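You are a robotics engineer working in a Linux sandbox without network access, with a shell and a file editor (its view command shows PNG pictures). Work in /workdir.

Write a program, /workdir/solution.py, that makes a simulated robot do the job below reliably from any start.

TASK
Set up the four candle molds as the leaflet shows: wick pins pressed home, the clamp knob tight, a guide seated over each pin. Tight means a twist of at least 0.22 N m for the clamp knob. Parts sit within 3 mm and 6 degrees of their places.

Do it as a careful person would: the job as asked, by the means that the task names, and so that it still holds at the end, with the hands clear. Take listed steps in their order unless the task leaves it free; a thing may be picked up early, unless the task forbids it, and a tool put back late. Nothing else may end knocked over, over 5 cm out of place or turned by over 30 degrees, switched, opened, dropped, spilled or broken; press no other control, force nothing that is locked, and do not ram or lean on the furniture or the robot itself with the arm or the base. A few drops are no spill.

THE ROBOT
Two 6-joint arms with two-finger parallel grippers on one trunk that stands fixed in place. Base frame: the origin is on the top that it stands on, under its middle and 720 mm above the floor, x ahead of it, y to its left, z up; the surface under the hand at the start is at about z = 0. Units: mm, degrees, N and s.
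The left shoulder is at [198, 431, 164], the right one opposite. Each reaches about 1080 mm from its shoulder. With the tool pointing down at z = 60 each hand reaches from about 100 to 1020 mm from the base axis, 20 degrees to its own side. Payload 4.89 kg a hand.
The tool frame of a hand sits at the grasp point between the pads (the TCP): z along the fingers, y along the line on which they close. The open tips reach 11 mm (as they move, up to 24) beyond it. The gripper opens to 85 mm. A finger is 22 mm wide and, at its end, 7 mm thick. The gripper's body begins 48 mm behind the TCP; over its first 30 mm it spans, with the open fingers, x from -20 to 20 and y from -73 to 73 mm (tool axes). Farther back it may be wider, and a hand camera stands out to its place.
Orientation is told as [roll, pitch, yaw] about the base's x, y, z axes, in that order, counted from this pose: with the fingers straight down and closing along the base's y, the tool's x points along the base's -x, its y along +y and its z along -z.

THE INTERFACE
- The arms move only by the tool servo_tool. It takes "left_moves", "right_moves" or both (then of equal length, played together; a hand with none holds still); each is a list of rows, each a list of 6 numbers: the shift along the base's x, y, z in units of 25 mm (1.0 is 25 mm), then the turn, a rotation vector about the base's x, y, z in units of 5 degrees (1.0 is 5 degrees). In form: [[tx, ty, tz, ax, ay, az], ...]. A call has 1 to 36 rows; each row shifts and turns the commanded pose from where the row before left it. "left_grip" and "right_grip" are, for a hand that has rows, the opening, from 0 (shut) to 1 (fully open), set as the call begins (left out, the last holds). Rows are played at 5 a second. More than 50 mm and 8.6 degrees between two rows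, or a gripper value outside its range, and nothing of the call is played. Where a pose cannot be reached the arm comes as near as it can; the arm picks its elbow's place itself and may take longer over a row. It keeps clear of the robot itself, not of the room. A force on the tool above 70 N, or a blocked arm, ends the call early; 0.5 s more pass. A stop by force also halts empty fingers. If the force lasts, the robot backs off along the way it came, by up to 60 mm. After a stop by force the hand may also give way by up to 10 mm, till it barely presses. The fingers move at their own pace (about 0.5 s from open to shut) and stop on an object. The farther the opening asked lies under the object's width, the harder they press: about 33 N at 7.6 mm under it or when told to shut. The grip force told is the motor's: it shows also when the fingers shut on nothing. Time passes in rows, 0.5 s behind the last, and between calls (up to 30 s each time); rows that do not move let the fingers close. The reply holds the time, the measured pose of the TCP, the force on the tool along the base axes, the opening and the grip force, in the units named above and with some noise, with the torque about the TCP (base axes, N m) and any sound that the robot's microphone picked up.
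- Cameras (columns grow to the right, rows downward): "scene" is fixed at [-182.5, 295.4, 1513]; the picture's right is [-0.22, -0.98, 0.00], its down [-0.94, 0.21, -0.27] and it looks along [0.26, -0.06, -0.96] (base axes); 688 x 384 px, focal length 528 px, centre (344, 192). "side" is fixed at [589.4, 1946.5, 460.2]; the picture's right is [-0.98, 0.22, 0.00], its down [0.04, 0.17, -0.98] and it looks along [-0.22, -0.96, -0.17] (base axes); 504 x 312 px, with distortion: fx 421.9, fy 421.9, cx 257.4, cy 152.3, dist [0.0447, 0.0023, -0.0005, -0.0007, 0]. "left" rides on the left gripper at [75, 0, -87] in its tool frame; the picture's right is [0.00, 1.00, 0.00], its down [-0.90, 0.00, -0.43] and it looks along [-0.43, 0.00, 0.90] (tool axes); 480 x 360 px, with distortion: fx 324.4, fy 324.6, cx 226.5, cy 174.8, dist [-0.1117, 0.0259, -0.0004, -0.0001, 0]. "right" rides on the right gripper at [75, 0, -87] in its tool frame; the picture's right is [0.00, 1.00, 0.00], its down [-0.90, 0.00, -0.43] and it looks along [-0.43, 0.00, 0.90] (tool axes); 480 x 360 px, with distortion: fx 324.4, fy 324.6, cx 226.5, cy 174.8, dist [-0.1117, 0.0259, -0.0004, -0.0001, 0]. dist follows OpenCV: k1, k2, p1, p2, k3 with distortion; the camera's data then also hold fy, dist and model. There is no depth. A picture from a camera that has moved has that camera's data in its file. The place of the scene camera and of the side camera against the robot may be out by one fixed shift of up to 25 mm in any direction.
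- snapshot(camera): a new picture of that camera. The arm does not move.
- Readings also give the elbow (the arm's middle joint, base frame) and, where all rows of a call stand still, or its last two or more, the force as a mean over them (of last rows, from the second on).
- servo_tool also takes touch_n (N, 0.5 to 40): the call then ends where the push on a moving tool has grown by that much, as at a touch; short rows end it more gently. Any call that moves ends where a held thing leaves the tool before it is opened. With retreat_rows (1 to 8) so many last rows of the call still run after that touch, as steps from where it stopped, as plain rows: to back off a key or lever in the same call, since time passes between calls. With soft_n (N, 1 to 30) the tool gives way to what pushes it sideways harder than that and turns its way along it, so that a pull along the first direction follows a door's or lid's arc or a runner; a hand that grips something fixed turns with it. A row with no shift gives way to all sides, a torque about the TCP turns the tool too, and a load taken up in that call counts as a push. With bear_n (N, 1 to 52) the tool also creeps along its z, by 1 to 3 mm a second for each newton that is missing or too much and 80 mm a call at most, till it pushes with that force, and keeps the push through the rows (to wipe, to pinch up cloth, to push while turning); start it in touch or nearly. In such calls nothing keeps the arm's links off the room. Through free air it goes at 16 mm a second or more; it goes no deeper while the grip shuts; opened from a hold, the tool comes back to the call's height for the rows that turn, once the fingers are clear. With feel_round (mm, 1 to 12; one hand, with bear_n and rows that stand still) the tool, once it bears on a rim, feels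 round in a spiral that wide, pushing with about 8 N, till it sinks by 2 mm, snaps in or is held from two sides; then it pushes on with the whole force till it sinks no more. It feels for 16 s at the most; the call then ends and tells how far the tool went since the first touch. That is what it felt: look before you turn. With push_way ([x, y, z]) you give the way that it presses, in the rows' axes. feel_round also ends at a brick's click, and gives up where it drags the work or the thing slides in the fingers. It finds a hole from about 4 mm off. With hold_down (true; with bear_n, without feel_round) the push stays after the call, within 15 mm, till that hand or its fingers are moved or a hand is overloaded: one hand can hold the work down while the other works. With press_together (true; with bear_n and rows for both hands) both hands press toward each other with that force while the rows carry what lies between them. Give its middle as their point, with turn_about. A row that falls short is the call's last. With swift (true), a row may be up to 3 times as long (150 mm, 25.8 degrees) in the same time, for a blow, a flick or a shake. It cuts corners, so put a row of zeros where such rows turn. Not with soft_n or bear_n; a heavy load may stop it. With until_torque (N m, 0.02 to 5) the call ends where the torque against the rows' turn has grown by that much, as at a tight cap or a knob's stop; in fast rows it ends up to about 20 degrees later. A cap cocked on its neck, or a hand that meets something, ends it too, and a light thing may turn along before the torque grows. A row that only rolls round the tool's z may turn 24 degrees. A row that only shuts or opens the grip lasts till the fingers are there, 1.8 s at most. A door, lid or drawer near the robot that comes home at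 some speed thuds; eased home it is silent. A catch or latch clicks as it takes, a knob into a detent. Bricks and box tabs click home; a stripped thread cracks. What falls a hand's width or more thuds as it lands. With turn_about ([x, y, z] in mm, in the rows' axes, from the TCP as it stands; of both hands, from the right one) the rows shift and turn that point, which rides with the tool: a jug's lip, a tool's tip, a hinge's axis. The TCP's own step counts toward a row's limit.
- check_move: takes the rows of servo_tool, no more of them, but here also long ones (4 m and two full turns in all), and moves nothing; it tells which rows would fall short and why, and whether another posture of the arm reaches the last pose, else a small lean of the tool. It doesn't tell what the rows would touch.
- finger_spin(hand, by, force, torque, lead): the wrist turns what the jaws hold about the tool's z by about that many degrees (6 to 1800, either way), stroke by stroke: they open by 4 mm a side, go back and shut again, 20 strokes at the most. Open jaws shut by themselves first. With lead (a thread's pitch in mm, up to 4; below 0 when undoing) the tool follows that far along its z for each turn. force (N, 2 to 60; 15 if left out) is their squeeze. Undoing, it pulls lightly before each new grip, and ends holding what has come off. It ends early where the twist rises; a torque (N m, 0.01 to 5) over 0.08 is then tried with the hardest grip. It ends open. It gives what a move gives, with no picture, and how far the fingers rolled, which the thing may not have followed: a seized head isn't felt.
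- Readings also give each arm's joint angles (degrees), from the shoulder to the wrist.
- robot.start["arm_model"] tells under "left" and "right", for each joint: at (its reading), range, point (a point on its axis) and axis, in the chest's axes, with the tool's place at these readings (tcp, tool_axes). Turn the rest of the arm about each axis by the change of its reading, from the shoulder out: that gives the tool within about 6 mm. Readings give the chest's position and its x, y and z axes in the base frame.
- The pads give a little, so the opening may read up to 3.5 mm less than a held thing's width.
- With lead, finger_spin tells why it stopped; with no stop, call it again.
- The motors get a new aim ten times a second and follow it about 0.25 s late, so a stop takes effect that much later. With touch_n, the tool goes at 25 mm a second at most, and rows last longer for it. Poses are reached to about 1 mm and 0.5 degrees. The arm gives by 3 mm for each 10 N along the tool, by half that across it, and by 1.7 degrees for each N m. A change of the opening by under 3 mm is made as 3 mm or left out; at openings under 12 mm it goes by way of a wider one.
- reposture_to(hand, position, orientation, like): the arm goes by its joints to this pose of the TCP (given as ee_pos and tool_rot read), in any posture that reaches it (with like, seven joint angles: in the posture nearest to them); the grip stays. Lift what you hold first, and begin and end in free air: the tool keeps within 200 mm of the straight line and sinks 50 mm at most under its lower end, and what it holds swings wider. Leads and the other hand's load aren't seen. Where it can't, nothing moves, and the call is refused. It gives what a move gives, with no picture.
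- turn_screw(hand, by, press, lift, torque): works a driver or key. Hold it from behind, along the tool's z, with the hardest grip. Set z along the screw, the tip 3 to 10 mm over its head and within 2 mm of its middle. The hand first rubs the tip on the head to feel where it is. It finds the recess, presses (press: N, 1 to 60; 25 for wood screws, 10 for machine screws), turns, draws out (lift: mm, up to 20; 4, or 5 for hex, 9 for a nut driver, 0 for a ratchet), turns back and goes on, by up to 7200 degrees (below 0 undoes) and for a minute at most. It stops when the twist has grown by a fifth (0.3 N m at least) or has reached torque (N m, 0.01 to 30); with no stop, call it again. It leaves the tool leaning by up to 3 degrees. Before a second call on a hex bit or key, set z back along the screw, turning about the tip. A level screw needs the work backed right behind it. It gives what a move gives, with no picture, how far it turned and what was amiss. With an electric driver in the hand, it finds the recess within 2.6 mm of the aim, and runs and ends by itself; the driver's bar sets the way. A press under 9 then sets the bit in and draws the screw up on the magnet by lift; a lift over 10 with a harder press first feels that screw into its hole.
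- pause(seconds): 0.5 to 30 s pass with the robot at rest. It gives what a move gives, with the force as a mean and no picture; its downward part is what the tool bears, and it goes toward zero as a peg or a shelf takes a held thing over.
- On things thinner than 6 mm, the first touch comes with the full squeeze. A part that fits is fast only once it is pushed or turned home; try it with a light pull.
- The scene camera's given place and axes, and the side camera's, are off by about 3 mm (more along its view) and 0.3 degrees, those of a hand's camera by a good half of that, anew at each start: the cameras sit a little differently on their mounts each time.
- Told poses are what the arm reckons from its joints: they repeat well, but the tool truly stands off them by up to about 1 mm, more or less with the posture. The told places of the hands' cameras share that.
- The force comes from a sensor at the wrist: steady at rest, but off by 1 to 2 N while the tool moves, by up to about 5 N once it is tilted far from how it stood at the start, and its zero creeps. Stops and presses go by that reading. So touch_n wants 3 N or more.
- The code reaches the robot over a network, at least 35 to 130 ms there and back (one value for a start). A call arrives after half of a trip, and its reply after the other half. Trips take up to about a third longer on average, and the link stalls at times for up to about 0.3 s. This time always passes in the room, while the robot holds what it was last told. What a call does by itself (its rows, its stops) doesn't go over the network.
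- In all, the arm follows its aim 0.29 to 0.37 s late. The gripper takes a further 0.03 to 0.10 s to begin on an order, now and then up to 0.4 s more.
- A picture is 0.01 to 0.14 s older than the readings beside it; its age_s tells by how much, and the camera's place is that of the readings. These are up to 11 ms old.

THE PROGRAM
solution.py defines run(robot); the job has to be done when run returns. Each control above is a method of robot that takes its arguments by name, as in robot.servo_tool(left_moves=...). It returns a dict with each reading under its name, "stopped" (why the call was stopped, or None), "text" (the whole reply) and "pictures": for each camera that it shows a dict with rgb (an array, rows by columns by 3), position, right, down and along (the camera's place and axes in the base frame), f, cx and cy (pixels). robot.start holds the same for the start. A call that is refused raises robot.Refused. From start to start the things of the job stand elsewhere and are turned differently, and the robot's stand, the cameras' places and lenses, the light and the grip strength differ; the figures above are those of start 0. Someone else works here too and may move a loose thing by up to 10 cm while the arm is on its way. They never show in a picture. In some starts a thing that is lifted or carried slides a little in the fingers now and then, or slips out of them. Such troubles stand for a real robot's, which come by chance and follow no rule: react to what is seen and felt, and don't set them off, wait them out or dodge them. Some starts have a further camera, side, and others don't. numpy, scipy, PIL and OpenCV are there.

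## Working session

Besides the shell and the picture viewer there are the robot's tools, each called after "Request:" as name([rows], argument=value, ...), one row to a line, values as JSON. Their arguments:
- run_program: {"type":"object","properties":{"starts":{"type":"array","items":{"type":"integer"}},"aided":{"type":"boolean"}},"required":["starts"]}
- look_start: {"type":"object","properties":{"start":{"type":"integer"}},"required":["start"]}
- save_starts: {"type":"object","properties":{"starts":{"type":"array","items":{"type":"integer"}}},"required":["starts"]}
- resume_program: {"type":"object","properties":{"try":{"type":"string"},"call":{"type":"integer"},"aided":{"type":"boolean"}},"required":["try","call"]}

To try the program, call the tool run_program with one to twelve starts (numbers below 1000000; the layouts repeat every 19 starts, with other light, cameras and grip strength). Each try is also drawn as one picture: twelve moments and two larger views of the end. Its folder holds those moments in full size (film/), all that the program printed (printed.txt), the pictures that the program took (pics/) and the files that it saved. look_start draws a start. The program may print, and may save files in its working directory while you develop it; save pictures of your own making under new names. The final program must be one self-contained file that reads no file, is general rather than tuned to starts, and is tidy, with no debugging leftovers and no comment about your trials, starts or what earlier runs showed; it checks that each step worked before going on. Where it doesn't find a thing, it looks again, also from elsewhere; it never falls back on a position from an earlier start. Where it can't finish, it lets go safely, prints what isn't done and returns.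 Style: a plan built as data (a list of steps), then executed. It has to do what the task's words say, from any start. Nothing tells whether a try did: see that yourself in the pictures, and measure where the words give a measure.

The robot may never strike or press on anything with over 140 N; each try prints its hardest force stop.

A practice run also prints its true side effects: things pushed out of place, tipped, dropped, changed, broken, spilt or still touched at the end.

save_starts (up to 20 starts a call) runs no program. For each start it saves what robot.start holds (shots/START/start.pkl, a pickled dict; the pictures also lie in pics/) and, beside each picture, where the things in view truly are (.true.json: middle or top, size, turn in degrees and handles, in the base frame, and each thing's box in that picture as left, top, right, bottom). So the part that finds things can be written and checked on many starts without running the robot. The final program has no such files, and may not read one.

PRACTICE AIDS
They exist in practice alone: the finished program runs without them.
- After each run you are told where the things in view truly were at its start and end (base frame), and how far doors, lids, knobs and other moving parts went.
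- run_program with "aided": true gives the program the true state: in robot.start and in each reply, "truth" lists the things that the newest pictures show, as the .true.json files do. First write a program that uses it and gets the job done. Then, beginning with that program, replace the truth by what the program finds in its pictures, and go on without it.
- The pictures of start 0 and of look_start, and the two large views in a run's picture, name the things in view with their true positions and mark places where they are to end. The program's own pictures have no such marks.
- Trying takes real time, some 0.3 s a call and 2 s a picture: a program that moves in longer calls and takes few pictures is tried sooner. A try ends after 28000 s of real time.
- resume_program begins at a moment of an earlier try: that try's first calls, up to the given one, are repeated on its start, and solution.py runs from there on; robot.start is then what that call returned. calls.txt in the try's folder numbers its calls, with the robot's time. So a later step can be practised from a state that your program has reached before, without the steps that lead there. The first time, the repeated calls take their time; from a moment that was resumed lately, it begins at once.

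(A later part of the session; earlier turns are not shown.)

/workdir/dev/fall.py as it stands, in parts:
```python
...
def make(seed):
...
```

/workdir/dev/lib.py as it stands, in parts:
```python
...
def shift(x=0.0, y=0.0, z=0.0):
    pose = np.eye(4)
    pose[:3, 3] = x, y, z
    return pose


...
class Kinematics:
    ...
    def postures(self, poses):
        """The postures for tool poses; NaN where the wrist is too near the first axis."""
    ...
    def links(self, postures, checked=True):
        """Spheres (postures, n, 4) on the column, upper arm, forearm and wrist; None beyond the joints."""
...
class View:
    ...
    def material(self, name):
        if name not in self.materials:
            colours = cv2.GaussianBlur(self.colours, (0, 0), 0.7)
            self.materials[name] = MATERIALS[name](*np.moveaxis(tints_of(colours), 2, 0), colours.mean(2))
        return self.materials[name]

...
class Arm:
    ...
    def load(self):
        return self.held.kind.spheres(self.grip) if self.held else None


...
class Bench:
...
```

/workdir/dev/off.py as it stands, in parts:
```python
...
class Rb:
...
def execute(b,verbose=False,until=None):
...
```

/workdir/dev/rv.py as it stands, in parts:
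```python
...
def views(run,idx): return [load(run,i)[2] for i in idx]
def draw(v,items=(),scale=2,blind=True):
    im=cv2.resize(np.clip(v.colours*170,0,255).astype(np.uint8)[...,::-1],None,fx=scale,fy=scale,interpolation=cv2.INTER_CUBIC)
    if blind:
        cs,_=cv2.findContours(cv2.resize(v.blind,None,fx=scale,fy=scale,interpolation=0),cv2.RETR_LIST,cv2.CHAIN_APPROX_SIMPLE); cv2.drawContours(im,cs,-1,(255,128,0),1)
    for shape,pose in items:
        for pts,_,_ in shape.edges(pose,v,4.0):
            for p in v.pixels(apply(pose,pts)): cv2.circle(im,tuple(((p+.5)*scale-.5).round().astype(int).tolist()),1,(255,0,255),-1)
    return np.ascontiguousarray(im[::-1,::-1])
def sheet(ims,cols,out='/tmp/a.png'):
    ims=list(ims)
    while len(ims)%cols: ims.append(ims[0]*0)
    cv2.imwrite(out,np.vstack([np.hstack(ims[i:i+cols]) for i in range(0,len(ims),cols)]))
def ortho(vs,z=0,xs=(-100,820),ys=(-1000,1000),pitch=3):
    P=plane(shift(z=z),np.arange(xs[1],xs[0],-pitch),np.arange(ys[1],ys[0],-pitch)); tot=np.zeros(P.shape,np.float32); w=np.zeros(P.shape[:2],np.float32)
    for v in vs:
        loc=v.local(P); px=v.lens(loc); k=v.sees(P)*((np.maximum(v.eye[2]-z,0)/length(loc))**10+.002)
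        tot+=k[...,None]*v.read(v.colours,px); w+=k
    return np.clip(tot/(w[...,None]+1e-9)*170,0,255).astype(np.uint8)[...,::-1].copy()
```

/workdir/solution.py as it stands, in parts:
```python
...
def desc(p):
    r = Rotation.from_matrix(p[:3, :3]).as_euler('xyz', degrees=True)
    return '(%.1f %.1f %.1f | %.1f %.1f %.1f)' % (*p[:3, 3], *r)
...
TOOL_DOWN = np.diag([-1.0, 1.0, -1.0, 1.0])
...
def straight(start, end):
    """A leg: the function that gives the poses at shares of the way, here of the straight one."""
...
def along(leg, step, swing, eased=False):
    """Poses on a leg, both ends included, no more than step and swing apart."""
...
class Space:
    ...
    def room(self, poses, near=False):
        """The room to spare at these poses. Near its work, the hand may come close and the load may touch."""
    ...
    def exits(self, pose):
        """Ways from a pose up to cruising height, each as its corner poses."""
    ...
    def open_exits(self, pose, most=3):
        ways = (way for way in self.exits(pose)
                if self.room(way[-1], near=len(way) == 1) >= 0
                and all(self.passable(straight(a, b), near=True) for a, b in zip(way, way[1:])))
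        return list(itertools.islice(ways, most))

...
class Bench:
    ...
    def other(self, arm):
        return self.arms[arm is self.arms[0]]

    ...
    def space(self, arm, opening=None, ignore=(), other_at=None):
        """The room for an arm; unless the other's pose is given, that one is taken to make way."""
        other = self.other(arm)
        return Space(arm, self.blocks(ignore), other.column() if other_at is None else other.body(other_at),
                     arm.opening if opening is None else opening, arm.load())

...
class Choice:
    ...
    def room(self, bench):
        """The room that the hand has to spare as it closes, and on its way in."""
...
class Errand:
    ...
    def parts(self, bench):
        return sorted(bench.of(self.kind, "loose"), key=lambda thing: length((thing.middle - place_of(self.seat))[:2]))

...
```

```bash
cd /workdir/dev; export OMP_NUM_THREADS=1; python3 - <<'E'
from fall import *
import why4
b,t,n,kind,up,p=make(471)
res,ev=execute(b)
hand=b.arms[0]; print(res,desc(hand.aim@TOOL_DOWN),desc(hand.attitude),desc(hand.grip))
sp=b.space(hand,other_at=b.other(hand).aim)
print(len(sp.open_exits(hand.aim)),[(len(w),W.parts(sp,w[-1]),round(max(-99,sp.room(w[-1]))),[W.parts(sp,along(straight(a,c),10,5)) for a,c in zip(w,w[1:])]) for w in sp.exits(hand.aim)])
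E
grep -c INJECT ../solution.py
```

```text
FAIL insert wick pin 4: there is no room to put the wick pin down (241.6 323.8 44.4 | -0.0 -15.0 -143.4) (57.5 -0.0 2.0 | -0.0 -90.0 0.0) (32.6 0.0 14.5 | 0.0 75.0 -180.0)
3 [(2, 'ok', -12, ['ok']), (3, 'ok', 25, ['ok', 'ok']), (3, 'ok', 25, ['ok', 'ok']), (2, 'ok', 23, ['ok']), (3, 'ok', 27, ['ok', 'ok']), (3, 'ok', 27, ['ok', 'ok']), (2, 'ok', 23, ['ok']), (3, 'ok', 27, ['ok', 'ok']), (3, 'ok', 27, ['ok', 'ok'])]
1
```

Request:
run_program(starts=[19,22,26,29,30,31,36,37,25,24], aided=true)

```text
start 19: the program ran to its end; ended at 4509 s after 1624 calls; force stops 0; side effects: none; picture: runs/029_start19/film.png
truly, at the start (base frame, mm): mold base middle [285.0, 202.0, 62.0], turned -94.0 degrees; rubber seal middle [172.0, 608.0, 12.0], turned 1.0 degrees; mold tube middle [414.0, 521.0, 38.0], turned -76.0 degrees; pin guide middle [131.0, -51.0, 10.0], turned -68.0 degrees; rubber seal middle [90.0, 270.0, 12.0], turned -82.0 degrees; mold tube middle [445.0, 293.0, 38.0], turned 20.0 degrees; pin guide middle [121.0, 187.0, 10.0], turned 112.0 degrees; rubber seal middle [198.0, 406.0, 12.0], turned -24.0 degrees; mold tube middle [319.0, 424.0, 38.0], turned 88.0 degrees; pin guide middle [477.0, -160.0, 10.0], turned 85.0 degrees; rubber seal middle [307.0, 672.0, 12.0], turned -4.0 degrees; mold tube middle [164.0, 510.0, 38.0], turned 118.0 degrees; pin guide middle [455.0, 145.0, 10.0], turned 56.0 degrees; clamp plate middle [101.0, -197.0, 12.0], turned 9.0 degrees; wick pin middle [285.0, 8.0, 63.0], turned -90.0 degrees; wick pin middle [285.0, -32.0, 63.0], turned -90.0 degrees
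truly, at the end (base frame, mm): mold base middle [285.0, 202.0, 62.0], turned -94.0 degrees; rubber seal middle [330.0, 241.0, 23.0], turned 22.0 degrees; mold tube middle [324.0, 157.0, 63.0], turned -65.0 degrees; pin guide middle [325.0, 157.0, 103.0], turned 41.0 degrees; rubber seal middle [246.0, 247.0, 23.0], turned 143.0 degrees; mold tube middle [240.0, 163.0, 63.0], turned 91.0 degrees; pin guide middle [246.0, 247.0, 103.0], turned 41.0 degrees; rubber seal middle [324.0, 157.0, 23.0], turned 106.0 degrees; mold tube middle [246.0, 248.0, 63.0], turned 39.0 degrees; pin guide middle [331.0, 241.0, 103.0], turned -49.0 degrees; rubber seal middle [240.0, 163.0, 23.0], turned 8.0 degrees; mold tube middle [331.0, 241.0, 63.0], turned -95.0 degrees; pin guide middle [240.0, 163.0, 103.0], turned 131.0 degrees; clamp plate middle [285.0, 202.0, 101.0], turned -4.0 degrees; wick pin middle [246.0, 247.0, 74.0], turned -70.0 degrees; wick pin middle [240.0, 163.0, 74.0], turned -171.0 degrees
seat rubber seal 1: the rubber seal is not where it should be
seat rubber seal 4: the rubber seal has left the left hand
seat rubber seal 4: no rubber seal can be brought to its place
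seat rubber seal 4: no rubber seal can be brought to its place
seat rubber seal 4: the rubber seal has left the left hand
seat rubber seal 4: the rubber seal has left the left hand
insert wick pin 2: the wick pin has left the right hand
insert wick pin 2: not done yet
lay on the clamp plate: the right arm was stopped: stopped in row 11 (right hand): the arm was blocked (forearm on something outside); the commanded pose is now the measured one
lay on the clamp plate: the right arm was stopped: stopped in row 4 (right hand): the arm was blocked (forearm on something outside); the commanded pose is now the measured one
The four molds are set up.

start 22: the program ran to its end; ended at 2768 s after 1068 calls; force stops 0; side effects: none; picture: runs/029_start22/film.png
truly, at the start (base frame, mm): mold base middle [275.0, 107.0, 62.0], turned -87.0 degrees; rubber seal middle [451.0, 367.0, 12.0], turned 92.0 degrees; mold tube middle [416.0, 261.0, 38.0], turned -87.0 degrees; pin guide middle [147.0, -36.0, 10.0], turned -120.0 degrees; rubber seal middle [62.0, 192.0, 12.0], turned 93.0 degrees; mold tube middle [316.0, 485.0, 38.0], turned -101.0 degrees; pin guide middle [526.0, -287.0, 10.0], turned 5.0 degrees; rubber seal middle [5.0, 290.0, 12.0], turned 124.0 degrees; mold tube middle [262.0, 377.0, 38.0], turned 17.0 degrees; pin guide middle [405.0, -41.0, 10.0], turned -157.0 degrees; rubber seal middle [530.0, 429.0, 12.0], turned -67.0 degrees; mold tube middle [256.0, 260.0, 38.0], turned 2.0 degrees; pin guide middle [426.0, 153.0, 10.0], turned -142.0 degrees; clamp plate middle [254.0, -344.0, 12.0], turned 1.0 degrees; wick pin middle [308.0, -72.0, 63.0], turned -99.0 degrees; wick pin middle [301.0, -111.0, 63.0], turned -99.0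 degrees
truly, at the end (base frame, mm): mold base middle [275.0, 107.0, 62.0], turned -87.0 degrees; rubber seal middle [230.0, 146.0, 24.0], turned 80.0 degrees; mold tube middle [416.0, 261.0, 38.0], turned -87.0 degrees; pin guide middle [147.0, -36.0, 10.0], turned -120.0 degrees; rubber seal middle [314.0, 151.0, 24.0], turned -173.0 degrees; mold tube middle [316.0, 485.0, 38.0], turned -101.0 degrees; pin guide middle [526.0, -287.0, 10.0], turned 5.0 degrees; rubber seal middle [287.0, 372.0, 25.0], turned -94.0 degrees; mold tube middle [248.0, 373.0, 38.0], turned 12.0 degrees; pin guide middle [405.0, -41.0, 10.0], turned -157.0 degrees; rubber seal middle [235.0, 63.0, 26.0], turned -33.0 degrees; mold tube middle [256.0, 260.0, 38.0], turned 2.0 degrees; pin guide middle [426.0, 153.0, 10.0], turned -142.0 degrees; clamp plate middle [254.0, -344.0, 12.0], turned 1.0 degrees; wick pin middle [308.0, -72.0, 63.0], turned -99.0 degrees; wick pin middle [301.0, -111.0, 63.0], turned -99.0 degrees
seat rubber seal 4: the rubber seal has left the left hand
seat rubber seal 4: the rubber seal is not where it should be
seat rubber seal 4: the rubber seal has left the left hand
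the mold tube is not where it should be
seat rubber seal 4: no rubber seal can be brought to its place
seat rubber seal 4: no rubber seal can be brought to its place
seat rubber seal 4: the rubber seal has left the left hand
the mold tube is not where it should be
Not done: seat rubber seal 4; insert wick pin 1; press home wick pin 1; insert wick pin 2; press home wick pin 2; insert wick pin 3; press home wick pin 3; insert wick pin 4; press home wick pin 4; stand mold tube 1; stand mold tube 2; stand mold tube 3; stand mold tube 4; lay on the clamp plate; put on the clamp knob; tighten the clamp knob; seat pin guide 1; seat pin guide 2; seat pin guide 3; seat pin guide 4; look the molds over

start 26: the program ran to its end; ended at 323 s after 100 calls; force stops 0; side effects: wax seal3 is still touched; picture: runs/029_start26/film.png
truly, at the start (base frame, mm): mold base middle [217.0, 222.0, 62.0], turned 6.0 degrees; rubber seal middle [386.0, 134.0, 12.0], turned 132.0 degrees; mold tube middle [424.0, 313.0, 38.0], turned -179.0 degrees; pin guide middle [103.0, 38.0, 10.0], turned 15.0 degrees; rubber seal middle [202.0, 389.0, 12.0], turned -106.0 degrees; mold tube middle [212.0, 484.0, 38.0], turned 134.0 degrees; pin guide middle [426.0, 63.0, 10.0], turned 167.0 degrees; rubber seal middle [451.0, 433.0, 12.0], turned 17.0 degrees; mold tube middle [179.0, 681.0, 38.0], turned -170.0 degrees; pin guide middle [310.0, 72.0, 10.0], turned -68.0 degrees; rubber seal middle [334.0, 406.0, 12.0], turned 70.0 degrees; mold tube middle [400.0, 574.0, 38.0], turned -123.0 degrees; pin guide middle [367.0, -182.0, 10.0], turned -112.0 degrees; clamp plate middle [98.0, -207.0, 12.0], turned -18.0 degrees; wick pin middle [212.0, 56.0, 63.0],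 turned -90.0 degrees; wick pin middle [211.0, 16.0, 63.0], turned -90.0 degrees
truly, at the end (base frame, mm): mold base middle [235.0, 194.0, 62.0], turned 3.0 degrees; rubber seal middle [276.0, 239.0, 24.0], turned -105.0 degrees; mold tube middle [424.0, 313.0, 38.0], turned -179.0 degrees; pin guide middle [103.0, 38.0, 10.0], turned 15.0 degrees; rubber seal middle [202.0, 389.0, 12.0], turned -106.0 degrees; mold tube middle [212.0, 484.0, 38.0], turned 134.0 degrees; pin guide middle [426.0, 63.0, 10.0], turned 167.0 degrees; rubber seal middle [451.0, 433.0, 12.0], turned 17.0 degrees; mold tube middle [179.0, 681.0, 38.0], turned -170.0 degrees; pin guide middle [310.0, 72.0, 10.0], turned -68.0 degrees; rubber seal middle [334.0, 405.0, 31.0], turned 70.0 degrees; mold tube middle [400.0, 574.0, 38.0], turned -123.0 degrees; pin guide middle [367.0, -182.0, 10.0], turned -112.0 degrees; clamp plate middle [98.0, -207.0, 12.0], turned -18.0 degrees; wick pin middle [212.0, 56.0, 63.0], turned -90.0 degrees; wick pin middle [211.0, 16.0, 63.0], turned -90.0 degrees
look over the table: the right arm was stopped: stopped in row 25 (right hand): the arm was blocked (forearm on something outside); the commanded pose is now the measured one
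check the left camera: the right arm was stopped: stopped in row 36 (right hand): the arm was blocked (forearm on something outside); the commanded pose is now the measured one
seat rubber seal 2: there is no room to put the rubber seal down
seat rubber seal 2: there is no room to put the rubber seal down
seat rubber seal 2: there is no room to put the rubber seal down
seat rubber seal 2: there is no room to put the rubber seal down
seat rubber seal 2: there is no room to put the rubber seal down
seat rubber seal 2: there is no room to put the rubber seal down
The right hand is not clear: there is no room to put the rubber seal down
Not done: seat rubber seal 2; seat rubber seal 3; seat rubber seal 4; insert wick pin 1; press home wick pin 1; insert wick pin 2; press home wick pin 2; insert wick pin 3; press home wick pin 3; insert wick pin 4; press home wick pin 4; stand mold tube 1; stand mold tube 2; stand mold tube 3; stand mold tube 4; lay on the clamp plate; put on the clamp knob; tighten the clamp knob; seat pin guide 1; seat pin guide 2; seat pin guide 3; seat pin guide 4; look the molds over

start 29: the program ran to its end; ended at 623 s after 253 calls; force stops 0; side effects: wax seal1 on the floor; picture: runs/029_start29/film.png
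truly, at the start (base frame, mm): mold base middle [276.0, -112.0, 62.0], turned -90.0 degrees; rubber seal middle [89.0, -100.0, 12.0], turned -80.0 degrees; mold tube middle [414.0, 261.0, 38.0], turned 154.0 degrees; pin guide middle [202.0, -270.0, 10.0], turned 109.0 degrees; rubber seal middle [67.0, 292.0, 12.0], turned 153.0 degrees; mold tube middle [415.0, -185.0, 38.0], turned 93.0 degrees; pin guide middle [-7.0, -280.0, 10.0], turned -142.0 degrees; rubber seal middle [299.0, 83.0, 12.0], turned -14.0 degrees; mold tube middle [459.0, 169.0, 38.0], turned 79.0 degrees; pin guide middle [361.0, -284.0, 10.0], turned 88.0 degrees; rubber seal middle [244.0, 223.0, 12.0], turned -177.0 degrees; mold tube middle [279.0, 377.0, 38.0], turned 23.0 degrees; pin guide middle [12.0, -198.0, 10.0], turned 64.0 degrees; clamp plate middle [219.0, -594.0, 12.0], turned -108.0 degrees; wick pin middle [280.0, -259.0, 63.0], turned -79.0 degrees; wick pin middle [287.0, -298.0, 63.0], turned -79.0 degrees
truly, at the end (base frame, mm): mold base middle [276.0, -112.0, 62.0], turned -90.0 degrees; rubber seal middle [234.0, -70.0, 24.0], turned 146.0 degrees; mold tube middle [414.0, 261.0, 38.0], turned 154.0 degrees; pin guide middle [202.0, -270.0, 10.0], turned 109.0 degrees; rubber seal middle [-681.0, -671.0, -708.0], turned -139.0 degrees; mold tube middle [415.0, -185.0, 38.0], turned 93.0 degrees; pin guide middle [-7.0, -280.0, 10.0], turned -142.0 degrees; rubber seal middle [319.0, -70.0, 24.0], turned 108.0 degrees; mold tube middle [459.0, 169.0, 38.0], turned 79.0 degrees; pin guide middle [361.0, -284.0, 10.0], turned 88.0 degrees; rubber seal middle [234.0, -155.0, 24.0], turned -71.0 degrees; mold tube middle [279.0, 377.0, 38.0], turned 23.0 degrees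; pin guide middle [12.0, -198.0, 10.0], turned 64.0 degrees; clamp plate middle [219.0, -594.0, 12.0], turned -108.0 degrees; wick pin middle [280.0, -259.0, 63.0], turned -79.0 degrees; wick pin middle [287.0, -298.0, 63.0], turned -79.0 degrees
seat rubber seal 4: the rubber seal has left the left hand
find what is lost: not found: rubber seal
find what is lost: not found: rubber seal
Not done: find what is lost; seat rubber seal 4; insert wick pin 1; press home wick pin 1; insert wick pin 2; press home wick pin 2; insert wick pin 3; press home wick pin 3; insert wick pin 4; press home wick pin 4; stand mold tube 1; stand mold tube 2; stand mold tube 3; stand mold tube 4; lay on the clamp plate; put on the clamp knob; tighten the clamp knob; seat pin guide 1; seat pin guide 2; seat pin guide 3; seat pin guide 4; look the molds over

start 30: the program ran to its end; ended at 1606 s after 588 calls; force stops 0; side effects: none; picture: runs/029_start30/film.png
truly, at the start (base frame, mm): mold base middle [289.0, -183.0, 62.0], turned -95.0 degrees; rubber seal middle [200.0, -18.0, 12.0], turned -114.0 degrees; mold tube middle [166.0, 87.0, 38.0], turned -67.0 degrees; pin guide middle [426.0, -319.0, 10.0], turned 137.0 degrees; rubber seal middle [311.0, 121.0, 12.0], turned -33.0 degrees; mold tube middle [98.0, -124.0, 38.0], turned 73.0 degrees; pin guide middle [518.0, -542.0, 10.0], turned -20.0 degrees; rubber seal middle [228.0, 301.0, 12.0], turned 152.0 degrees; mold tube middle [22.0, 124.0, 38.0], turned 178.0 degrees; pin guide middle [369.0, -424.0, 10.0], turned -155.0 degrees; rubber seal middle [439.0, 221.0, 12.0], turned 65.0 degrees; mold tube middle [317.0, 305.0, 38.0], turned -177.0 degrees; pin guide middle [466.0, -447.0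, 10.0], turned 137.0 degrees; clamp plate middle [191.0, -681.0, 12.0], turned -96.0 degrees; wick pin middle [291.0, -397.0, 63.0], turned -95.0 degrees; wick pin middle [288.0, -437.0, 63.0], turned -95.0 degrees
truly, at the end (base frame, mm): mold base middle [289.0, -183.0, 62.0], turned -95.0 degrees; rubber seal middle [251.0, -138.0, 24.0], turned -31.0 degrees; mold tube middle [166.0, 87.0, 38.0], turned -67.0 degrees; pin guide middle [426.0, -319.0, 10.0], turned 137.0 degrees; rubber seal middle [243.0, -222.0, 24.0], turned 22.0 degrees; mold tube middle [98.0, -124.0, 38.0], turned 73.0 degrees; pin guide middle [518.0, -542.0, 10.0], turned -20.0 degrees; rubber seal middle [335.0, -145.0, 24.0], turned 178.0 degrees; mold tube middle [22.0, 124.0, 38.0], turned 178.0 degrees; pin guide middle [369.0, -424.0, 10.0], turned -155.0 degrees; rubber seal middle [328.0, -229.0, 24.0], turned 60.0 degrees; mold tube middle [317.0, 305.0, 38.0], turned -177.0 degrees; pin guide middle [466.0, -447.0, 10.0], turned 137.0 degrees; clamp plate middle [191.0, -681.0, 12.0], turned -96.0 degrees; wick pin middle [318.0, -319.0, 11.0], turned -170.0 degrees; clamp knob middle [350.0, -322.0, 13.0], turned 107.0 degrees
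seat rubber seal 1: the rubber seal is not where it should be
insert wick pin 1: the wick pin has left the right hand
find what is lost: not found: wick pin
find what is lost: not found: wick pin
Not done: find what is lost; insert wick pin 1; press home wick pin 1; insert wick pin 2; press home wick pin 2; insert wick pin 3; press home wick pin 3; insert wick pin 4; press home wick pin 4; stand mold tube 1; stand mold tube 2; stand mold tube 3; stand mold tube 4; lay on the clamp plate; put on the clamp knob; tighten the clamp knob; seat pin guide 1; seat pin guide 2; seat pin guide 3; seat pin guide 4; look the molds over

start 31: the program ran to its end; ended at 1611 s after 640 calls; force stops 0; side effects: none; picture: runs/029_start31/film.png
truly, at the start (base frame, mm): mold base middle [265.0, 235.0, 62.0], turned -86.0 degrees; rubber seal middle [327.0, 86.0, 12.0], turned 140.0 degrees; mold tube middle [513.0, 557.0, 38.0], turned -20.0 degrees; pin guide middle [369.0, -155.0, 10.0], turned -99.0 degrees; rubber seal middle [407.0, 308.0, 12.0], turned 7.0 degrees; mold tube middle [204.0, 483.0, 38.0], turned -112.0 degrees; pin guide middle [397.0, 184.0, 10.0], turned 66.0 degrees; rubber seal middle [141.0, 637.0, 12.0], turned 94.0 degrees; mold tube middle [436.0, 394.0, 38.0], turned -54.0 degrees; pin guide middle [495.0, -152.0, 10.0], turned 139.0 degrees; rubber seal middle [325.0, 712.0, 12.0], turned -24.0 degrees; mold tube middle [304.0, 520.0, 38.0], turned 39.0 degrees; pin guide middle [130.0, -16.0, 10.0], turned -58.0 degrees; clamp plate middle [203.0, -248.0, 12.0], turned -168.0 degrees; wick pin middle [198.0, 79.0, 63.0], turned -90.0 degrees; wick pin middle [198.0, 39.0, 63.0], turned -90.0 degrees
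truly, at the end (base frame, mm): mold base middle [274.0, 226.0, 62.0], turned -86.0 degrees; rubber seal middle [229.0, 266.0, 24.0], turned 39.0 degrees; mold tube middle [513.0, 557.0, 38.0], turned -20.0 degrees; pin guide middle [369.0, -155.0, 10.0], turned -99.0 degrees; rubber seal middle [313.0, 270.0, 24.0], turned -169.0 degrees; mold tube middle [204.0, 483.0, 38.0], turned -112.0 degrees; pin guide middle [397.0, 184.0, 10.0], turned 66.0 degrees; rubber seal middle [320.0, 187.0, 24.0], turned 9.0 degrees; mold tube middle [436.0, 394.0, 38.0], turned -54.0 degrees; pin guide middle [495.0, -152.0, 10.0], turned 139.0 degrees; rubber seal middle [235.0, 181.0, 24.0], turned -6.0 degrees; mold tube middle [304.0, 520.0, 38.0], turned 39.0 degrees; pin guide middle [130.0, -16.0, 10.0], turned -58.0 degrees; clamp plate middle [203.0, -248.0, 12.0], turned -168.0 degrees; wick pin middle [313.0, 270.0, 75.0], turned 26.0 degrees; wick pin middle [229.0, 266.0, 75.0], turned -33.0 degrees
insert wick pin 3: the wick pin has left the right hand
insert wick pin 3: the wick pin is not where it should be
find what is lost: not found: wick pin
find what is lost: not found: wick pin
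Not done: find what is lost; insert wick pin 3; press home wick pin 3; insert wick pin 4; press home wick pin 4; stand mold tube 1; stand mold tube 2; stand mold tube 3; stand mold tube 4; lay on the clamp plate; put on the clamp knob; tighten the clamp knob; seat pin guide 1; seat pin guide 2; seat pin guide 3; seat pin guide 4; look the molds over

start 36: the program ran to its end; ended at 1410 s after 581 calls; force stops 0; side effects: none; picture: runs/029_start36/film.png
truly, at the start (base frame, mm): mold base middle [395.0, 135.0, 62.0], turned -89.0 degrees; rubber seal middle [296.0, 427.0, 12.0], turned 155.0 degrees; mold tube middle [249.0, 116.0, 38.0], turned 79.0 degrees; pin guide middle [306.0, -196.0, 10.0], turned -173.0 degrees; rubber seal middle [122.0, 158.0, 12.0], turned -23.0 degrees; mold tube middle [233.0, 279.0, 38.0], turned 132.0 degrees; pin guide middle [459.0, -251.0, 10.0], turned 114.0 degrees; rubber seal middle [135.0, 255.0, 12.0], turned 143.0 degrees; mold tube middle [183.0, 388.0, 38.0], turned 152.0 degrees; pin guide middle [110.0, 42.0, 10.0], turned -58.0 degrees; rubber seal middle [375.0, 280.0, 12.0], turned -54.0 degrees; mold tube middle [223.0, 592.0, 38.0], turned -106.0 degrees; pin guide middle [375.0, -111.0, 10.0], turned 116.0 degrees; clamp plate middle [126.0, -229.0, 12.0], turned -108.0 degrees; wick pin middle [230.0, 27.0, 63.0], turned -87.0 degrees; wick pin middle [232.0, -13.0, 63.0], turned -87.0 degrees
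truly, at the end (base frame, mm): 
seat rubber seal 1: the rubber seal has left the left hand
seat rubber seal 3: the rubber seal has left the left hand
seat rubber seal 3: the rubber seal has left the right hand
seat rubber seal 3: the rubber seal has left the left hand
seat rubber seal 4: the rubber seal has left the left hand
find what is lost: not found: rubber seal
find what is lost: not found: rubber seal
Not done: find what is lost; seat rubber seal 4; insert wick pin 1; press home wick pin 1; insert wick pin 2; press home wick pin 2; insert wick pin 3; press home wick pin 3; insert wick pin 4; press home wick pin 4; stand mold tube 1; stand mold tube 2; stand mold tube 3; stand mold tube 4; lay on the clamp plate; put on the clamp knob; tighten the clamp knob; seat pin guide 1; seat pin guide 2; seat pin guide 3; seat pin guide 4; look the molds over

start 37: the program ran to its end; ended at 1589 s after 638 calls; force stops 0; side effects: none; picture: runs/029_start37/film.png
truly, at the start (base frame, mm): mold base middle [299.0, 201.0, 62.0], turned 7.0 degrees; rubber seal middle [435.0, 348.0, 12.0], turned -116.0 degrees; mold tube middle [62.0, 228.0, 38.0], turned -124.0 degrees; pin guide middle [97.0, 113.0, 10.0], turned 154.0 degrees; rubber seal middle [255.0, 350.0, 12.0], turned 116.0 degrees; mold tube middle [452.0, 130.0, 38.0], turned -68.0 degrees; pin guide middle [407.0, -77.0, 10.0], turned 163.0 degrees; rubber seal middle [413.0, 633.0, 12.0], turned 15.0 degrees; mold tube middle [319.0, 503.0, 38.0], turned -110.0 degrees; pin guide middle [61.0, -85.0, 10.0], turned -104.0 degrees; rubber seal middle [436.0, 451.0, 12.0], turned 72.0 degrees; mold tube middle [116.0, 538.0, 38.0], turned -28.0 degrees; pin guide middle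 [359.0, 48.0, 10.0], turned 28.0 degrees; clamp plate middle [386.0, -208.0, 12.0], turned 104.0 degrees; wick pin middle [281.0, 50.0, 63.0], turned -114.0 degrees; wick pin middle [265.0, 13.0, 63.0], turned -114.0 degrees
truly, at the end (base frame, mm): mold base middle [299.0, 201.0, 62.0], turned 7.0 degrees; rubber seal middle [252.0, 238.0, 23.0], turned -2.0 degrees; mold tube middle [252.0, 238.0, 63.0], turned 108.0 degrees; pin guide middle [252.0, 238.0, 103.0], turned -127.0 degrees; rubber seal middle [336.0, 249.0, 23.0], turned -132.0 degrees; mold tube middle [336.0, 249.0, 63.0], turned -137.0 degrees; pin guide middle [262.0, 155.0, 103.0], turned -38.0 degrees; rubber seal middle [346.0, 166.0, 23.0], turned -7.0 degrees; mold tube middle [262.0, 155.0, 63.0], turned -74.0 degrees; pin guide middle [347.0, 166.0, 103.0], turned -128.0 degrees; rubber seal middle [262.0, 155.0, 23.0], turned 123.0 degrees; mold tube middle [347.0, 166.0, 63.0], turned -148.0 degrees; pin guide middle [336.0, 249.0, 103.0], turned -38.0 degrees; clamp plate middle [299.0, 202.0, 101.0], turned -173.0 degrees; wick pin middle [336.0, 249.0, 74.0], turned 27.0 degrees; wick pin middle [252.0, 238.0, 74.0], turned -16.0 degrees
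seat rubber seal 2: the rubber seal does not go home
stand mold tube 4: the mold tube has left the left hand
seat pin guide 3: the pin guide is not where it should be
The four molds are set up.

start 25: the program ran to its end; ended at 1028 s after 404 calls; force stops 0; side effects: none; picture: runs/029_start25/film.png
truly, at the start (base frame, mm): mold base middle [270.0, 192.0, 62.0], turned -83.0 degrees; rubber seal middle [90.0, 233.0, 12.0], turned 50.0 degrees; mold tube middle [320.0, 455.0, 38.0], turned 9.0 degrees; pin guide middle [70.0, 92.0, 10.0], turned 116.0 degrees; rubber seal middle [340.0, 612.0, 12.0], turned -115.0 degrees; mold tube middle [446.0, 195.0, 38.0], turned -117.0 degrees; pin guide middle [382.0, 23.0, 10.0], turned 100.0 degrees; rubber seal middle [296.0, 365.0, 12.0], turned 86.0 degrees; mold tube middle [430.0, 524.0, 38.0], turned 150.0 degrees; pin guide middle [213.0, 362.0, 10.0], turned -48.0 degrees; rubber seal middle [233.0, 518.0, 12.0], turned -70.0 degrees; mold tube middle [83.0, 550.0, 38.0], turned -42.0 degrees; pin guide middle [436.0, -10.0, 10.0], turned 53.0 degrees; clamp plate middle [403.0, -256.0, 12.0], turned -17.0 degrees; clamp knob middle [436.0, 63.0, 13.0], turned -58.0 degrees; pillar candle middle [690.0, -300.0, 60.0], turned -90.0 degrees
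truly, at the end (base frame, mm): mold base middle [270.0, 192.0, 62.0], turned -83.0 degrees; rubber seal middle [224.0, 229.0, 24.0], turned 162.0 degrees; mold tube middle [320.0, 455.0, 38.0], turned 9.0 degrees; pin guide middle [70.0, 92.0, 10.0], turned 116.0 degrees; rubber seal middle [233.0, 145.0, 24.0], turned -78.0 degrees; mold tube middle [446.0, 195.0, 38.0], turned -117.0 degrees; pin guide middle [382.0, 23.0, 10.0], turned 100.0 degrees; rubber seal middle [306.0, 239.0, 24.0], turned -147.0 degrees; mold tube middle [430.0, 524.0, 38.0], turned 150.0 degrees; pin guide middle [213.0, 362.0, 10.0], turned -48.0 degrees; rubber seal middle [317.0, 155.0, 24.0], turned -170.0 degrees; mold tube middle [83.0, 550.0, 38.0], turned -42.0 degrees; pin guide middle [436.0, -10.0, 10.0], turned 53.0 degrees; clamp plate middle [403.0, -256.0, 12.0], turned -17.0 degrees; wick pin middle [307.0, 239.0, 75.0], turned -153.0 degrees; wick pin middle [219.0, 50.0, 29.0], turned 10.0 degrees
insert wick pin 2: the wick pin has left the right hand
find what is lost: the right arm was stopped: stopped in row 10 (right hand): the arm was blocked (forearm on something outside); the commanded pose is now the measured one
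find what is lost: not found: wick pin
Not done: find what is lost; insert wick pin 2; press home wick pin 2; insert wick pin 3; press home wick pin 3; insert wick pin 4; press home wick pin 4; stand mold tube 1; stand mold tube 2; stand mold tube 3; stand mold tube 4; lay on the clamp plate; put on the clamp knob; tighten the clamp knob; seat pin guide 1; seat pin guide 2; seat pin guide 3; seat pin guide 4; look the molds over

start 24: the program ran to its end; ended at 1655 s after 667 calls; force stops 0; side effects: none; picture: runs/029_start24/film.png
truly, at the start (base frame, mm): mold base middle [275.0, 200.0, 62.0], turned -90.0 degrees; rubber seal middle [402.0, 52.0, 12.0], turned -120.0 degrees; mold tube middle [121.0, 306.0, 38.0], turned -112.0 degrees; pin guide middle [29.0, 90.0, 10.0], turned -131.0 degrees; rubber seal middle [182.0, 427.0, 12.0], turned 16.0 degrees; mold tube middle [445.0, 486.0, 38.0], turned -28.0 degrees; pin guide middle [426.0, 187.0, 10.0], turned 35.0 degrees; rubber seal middle [272.0, 578.0, 12.0], turned 46.0 degrees; mold tube middle [410.0, 638.0, 38.0], turned 16.0 degrees; pin guide middle [201.0, 348.0, 10.0], turned -22.0 degrees; rubber seal middle [143.0, 513.0, 12.0], turned -16.0 degrees; mold tube middle [303.0, 438.0, 38.0], turned -121.0 degrees; pin guide middle [471.0, -113.0, 10.0], turned -76.0 degrees; clamp plate middle [98.0, -216.0, 12.0], turned -178.0 degrees; wick pin middle [257.0, 57.0, 63.0], turned -67.0 degrees; wick pin middle [272.0, 20.0, 63.0], turned -67.0 degrees
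truly, at the end (base frame, mm): mold base middle [275.0, 200.0, 62.0], turned -90.0 degrees; rubber seal middle [316.0, 242.0, 24.0], turned -79.0 degrees; mold tube middle [121.0, 306.0, 38.0], turned -112.0 degrees; pin guide middle [29.0, 90.0, 10.0], turned -131.0 degrees; rubber seal middle [317.0, 157.0, 24.0], turned 152.0 degrees; mold tube middle [445.0, 486.0, 38.0], turned -28.0 degrees; pin guide middle [426.0, 187.0, 10.0], turned 35.0 degrees; rubber seal middle [233.0, 243.0, 24.0], turned 41.0 degrees; mold tube middle [410.0, 638.0, 38.0], turned 16.0 degrees; pin guide middle [201.0, 348.0, 10.0], turned -22.0 degrees; rubber seal middle [232.0, 158.0, 24.0], turned -30.0 degrees; mold tube middle [361.0, 389.0, 38.0], turned -137.0 degrees; pin guide middle [471.0, -113.0, 10.0], turned -76.0 degrees; clamp plate middle [98.0, -216.0, 12.0], turned -178.0 degrees; wick pin middle [316.0, 242.0, 75.0], turned 68.0 degrees; wick pin middle [233.0, 243.0, 75.0], turned -21.0 degrees
seat rubber seal 1: the rubber seal has left the left hand
seat rubber seal 2: the rubber seal does not go home
insert wick pin 4: the wick pin has left the right hand
insert wick pin 4: the wick pin is not where it should be
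find what is lost: not found: wick pin
find what is lost: not found: wick pin
Not done: find what is lost; insert wick pin 4; press home wick pin 4; stand mold tube 1; stand mold tube 2; stand mold tube 3; stand mold tube 4; lay on the clamp plate; put on the clamp knob; tighten the clamp knob; seat pin guide 1; seat pin guide 2; seat pin guide 3; seat pin guide 4; look the molds over
```

```bash
cd /workdir; for r in 19 26 25; do echo "--- $r"; grep -a "looked" runs/029_start$r/log.txt | tail -1; grep -a -B3 "forearm on something" runs/029_start$r/log.txt | grep -av "^!!\|sighting" | cut -c1-250; done; grep -a "looked" runs/029_start26/log.txt | cut -c1-200;  python3 - <<'E'
import json
for n in (0,6,7):
    d=json.load(open(f'/workdir/shots/{n}/pics/000_scene.true.json')); d=d if isinstance(d,list) else d.get('things',d)
    print(n,[(t['name'],t['centre'],t['size']) for t in d if 'candle' in t['name'] or t['size'][0]>200])
E
tail -5 runs/029_start26/calls.txt | cut -c1-300; head -14 runs/029_start26/calls.txt | cut -c1-200
```

```text
--- 19
  looked right 6 lost: [] (np.float64(-545.0), np.float64(855.0)) 2
  sight mold tube (-0.2 -0.5 0.0 | 0.0 0.0 0.0) 0.86 0.97
== lay on the clamp plate 3871 real 4174 cpu 151
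take clamp plate right (107.0 -196.2 39.4 | 0.0 -15.0 -171.5) 1 48.0 [0. 0. 1.] 3686.3
   stop right stopped in row 11 (right hand): the arm was blocked (forearm on something outside); the co 48.0 (135.6 -179.3 142.2 | -0.5 -14.9 -171.9) [ 0.3 -0.6  0.7] 3884.0
--
  sight clamp plate (0.3 0.2 0.0 | 0.0 0.0 -0.1) 0.87 0.74
  closed 26.0 35.8 [ 0.91 -0.65  1.62] (106.0 -196.0 38.6 | 0.1 -15.1 -171.5)
set aside (315.0 -270.0 0.0 | 0.0 0.0 -60.0) (317.4 -274.0 38.6 | 0.1 -15.1 120.0)
   stop right stopped in row 4 (right hand): the arm was blocked (forearm on something outside); the com 26.0 (122.0 -186.9 89.5 | 0.3 -15.6 -171.7) [-0.6 -0.9 -0.9] 3901.2
--- 26
  looked right 11 lost: [] (np.float64(-535.0), np.float64(865.0)) 2
  looked left 1 lost: [] (np.float64(-980.0), np.float64(420.0)) 0
  [v002 left]
  looked left 2 lost: [] (np.float64(-985.0), np.float64(415.0)) 0
   stop right stopped in row 25 (right hand): the arm was blocked (forearm on something outside); the co 85.1 (568.2 -437.4 371.3 | 0.1 0.5 -28.7) [ 0.1 -0.1 -0.3] 12.7
--
  [v015 right]
  mount right 4 (-0.4 -0.1 -2.8 | 0.1 0.0 0.0) (216.5 221.8 0.0 | 0.0 0.0 6.1) 1.0
== check the left camera 115 real 130 cpu 26
   stop right stopped in row 36 (right hand): the arm was blocked (forearm on something outside); the co 85.1 (605.4 -435.1 271.4 | 0.0 0.1 -53.3) [ 0.2 -0.5  0.2] 123.8
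--- 25
  looked right 6 lost: [] (np.float64(-555.0), np.float64(845.0)) 2
  sight pin guide (0.4 0.7 0.0 | 0.0 0.0 -0.2) 0.94 1.0
  sight pin guide (0.9 -0.9 0.0 | 0.0 0.0 0.3) 0.9 1.0
   backed wick pin 10 [0.1  0.09 0.08]
   stop right stopped in row 10 (right hand): the arm was blocked (forearm on something outside); the co 84.7 (223.2 -64.2 305.3 | -1.7 22.1 -90.7) [-1.1  0.2 -1.2] 476.4
  looked left 1 lost: [] (np.float64(-980.0), np.float64(420.0)) 0
  looked left 2 lost: [] (np.float64(-985.0), np.float64(415.0)) 0
  looked left 3 lost: [] (np.float64(-985.0), np.float64(415.0)) 0
  looked left 4 lost: [] (np.float64(-980.0), np.float64(420.0)) 0
  looked left 5 lost: [] (np.float64(-985.0), np.float64(415.0)) 0
  looked right 6 lost: [] (np.float64(-985.0), np.float64(415.0)) 0
  looked right 7 lost: [] (np.float64(-985.0), np.float64(415.0)) 0
  looked right 8 lost: ['rubber seal', 'mold tube', 'mold tube', 'mold tube'] (np.float64(-980.0), np.float64(420.0)) 2
  looked right 9 lost: ['rubber seal', 'mold tube', 'mold tube', 'mold tube'] (np.float64(-980.0), np.float64(420.0)) 2
  looked right 10 lost: ['rubber seal', 'mold tube', 'mold tube', 'mold tube'] (np.float64(-980.0), np.float64(420.0)) 2
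  looked right 11 lost: [] (np.float64(-535.0), np.float64(865.0)) 2
0 []
6 [('pillar candle', [690.0, -300.0, 60.0], [68.0, 68.0, 119.0])]
7 []
96 286.5 s servo_tool
97 287.7 s servo_tool
98 289.8 s servo_tool
99 291.4 s servo_tool
100 322.5 s servo_tool
1 2.3 s servo_tool
2 2.5 s snapshot
3 6.0 s servo_tool
4 6.2 s snapshot
5 12.7 s servo_tool
6 16.1 s servo_tool
7 16.2 s snapshot
8 19.8 s servo_tool
9 19.9 s snapshot
10 24.8 s servo_tool
11 26.0 s servo_tool
12 26.1 s snapshot
13 29.1 s servo_tool
14 29.2 s snapshot
```

```bash
cd /workdir/dev; export OMP_NUM_THREADS=1; python3 - <<'E'
from rv import *
b=Bench(Rb(0)); a=b.arms[1]
for p in [(135.6,-179.3,142.2,-0.5,-14.9,-171.9),(122.0,-186.9,89.5,0.3,-15.6,-171.7),(223.2,-64.2,305.3,-1.7,22.1,-90.7),(568.2,-437.4,371.3,0.1,0.5,-28.7),(605.4,-435.1,271.4,0,0.1,-53.3)]:
    P=shift(*p[:3]); P[:3,:3]=Rotation.from_euler('xyz',p[3:],degrees=True).as_matrix(); P=P@TOOL_DOWN
    po=a.kinematics.postures(P); g=a.kinematics.links(po,checked=False)
    print(po[0].round(),{k:(v[0][(v[0,:,1]-v[0,:,3]).argmin()].round(),round((v[0,:,1]-v[0,:,3]).min()),round((v[0,:,0]-v[0,:,3]).min())) for k,v in g.items() if k!='column'})
b,arm,v=load('029_start26',1); print([a.tint for a in load('029_start26',12)[0].arms])
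vs=views('029_start26',(1,2,3)); w=views('029_start19',(4,))
sheet([draw(v,scale=1) for v in vs]+[cv2.cvtColor((v.material('table')[::-1,::-1]*255).astype(np.uint8),cv2.COLOR_GRAY2BGR) for v in vs]+[cv2.resize(ortho(views('029_start%d'%n,range(1,7))),(480,360)) for n in (19,25,24)],3)
E
```

```text
[  33.  249.  212.   13.   -7. -156.] {'upper arm': (array([-132., -525.,  529.,   62.]), -587, -264), 'forearm': (array([ -96., -512.,  516.,   42.]), -554, -138), 'wrist': (array([ 196., -351.,  399.,   42.]), -393, 61)}
[  33.  239.  159.   14.   -6. -156.] {'upper arm': (array([-115., -517.,  539.,   62.]), -579, -248), 'forearm': (array([ -82., -505.,  520.,   42.]), -547, -124), 'wrist': (array([ 187., -354.,  347.,   42.]), -396, 51)}
[ 32. 284. 365. -11. -19. 124.] {'upper arm': (array([-122., -516.,  536.,   62.]), -578, -253), 'forearm': (array([ -84., -502.,  534.,   42.]), -544, -126), 'wrist': (array([ 225., -334.,  510.,   42.]), -376, 92)}
[-17. 492. 449.   0.  -0.  11.] {'upper arm': (array([  66., -406.,  589.,   62.]), -468, 4), 'forearm': (array([ 437., -530.,  614.,   42.]), -572, 58), 'wrist': (array([ 430., -551.,  614.,   42.]), -593, 388)}
[-16. 529. 349.   0.  -0.  37.] {'upper arm': (array([ 106., -417.,  587.,   62.]), -479, 18), 'forearm': (array([ 475., -530.,  514.,   42.]), -572, 99), 'wrist': (array([ 469., -551.,  514.,   42.]), -593, 427)}
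[array([ 0.01, -0.22], dtype=float32), array([ 0.03, -0.2 ], dtype=float32)]
```

View /tmp/a.png

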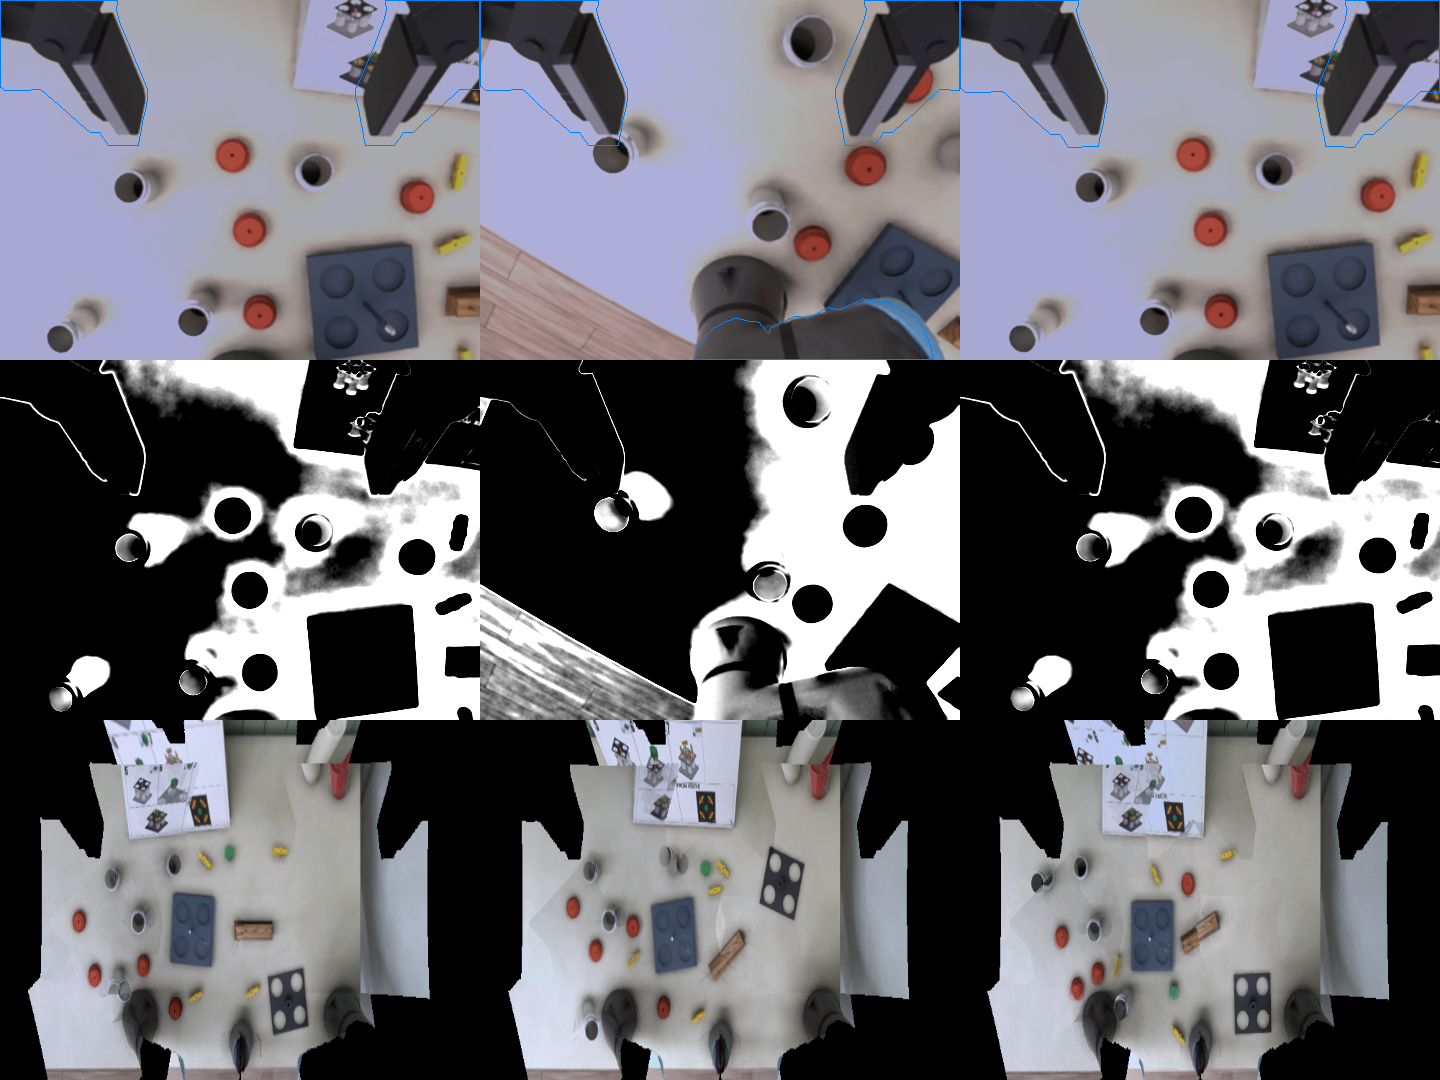

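```bash
cd /workdir; python3 - <<'E'
import cv2,numpy as np,pickle,glob
fs=[f for n in (0,6,7,5,9,18,12) for f in glob.glob(f'shots/{n}/pics/000_side.png')][:2]; print(fs)
ims=[cv2.resize(cv2.imread(f),(756,468),interpolation=cv2.INTER_CUBIC) for f in fs]
sc=[cv2.resize(cv2.imread(f'shots/{n}/pics/000_scene.png'),(756,422)) for n in (0,6)]
cv2.imwrite('/tmp/a.png',np.vstack([np.hstack(ims),np.hstack(sc)]))
for run,i in (('029_start26',1),('029_start26',6),('029_start19',1),('029_start24',1),('029_start36',1),('029_start22',1)):
    im=cv2.imdecode(pickle.load(open(f'runs/{run}/v{i:03d}.pkl','rb'))['picture']['rgb'],1).astype(np.float32); im=cv2.blur(im,(5,5))[:230].reshape(-1,3)
    print(run,[(g,np.median(im[abs(im[:,1]-g)<4],0).round().astype(int)[::2].tolist()) for g in (150,180,200,215,230,240,247,253) if (abs(im[:,1]-g)<4).sum()>300])
E
```

```text
['shots/0/pics/000_side.png', 'shots/6/pics/000_side.png']
029_start26 [(150, [164, 116]), (180, [195, 142]), (200, [217, 157]), (215, [233, 169]), (230, [247, 181]), (240, [253, 190]), (247, [255, 197]), (253, [255, 244])]
029_start26 [(150, [152, 123])]
029_start19 [(150, [160, 122]), (180, [192, 150]), (200, [209, 168]), (215, [223, 189])]
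029_start24 [(150, [157, 123]), (180, [188, 151]), (200, [207, 170]), (215, [221, 186]), (230, [235, 202]), (240, [243, 213])]
029_start36 [(150, [152, 125]), (180, [182, 152]), (200, [200, 172]), (215, [213, 191])]
029_start22 [(150, [155, 125]), (180, [185, 153]), (200, [204, 170]), (215, [219, 187]), (230, [232, 206]), (240, [239, 215])]
```

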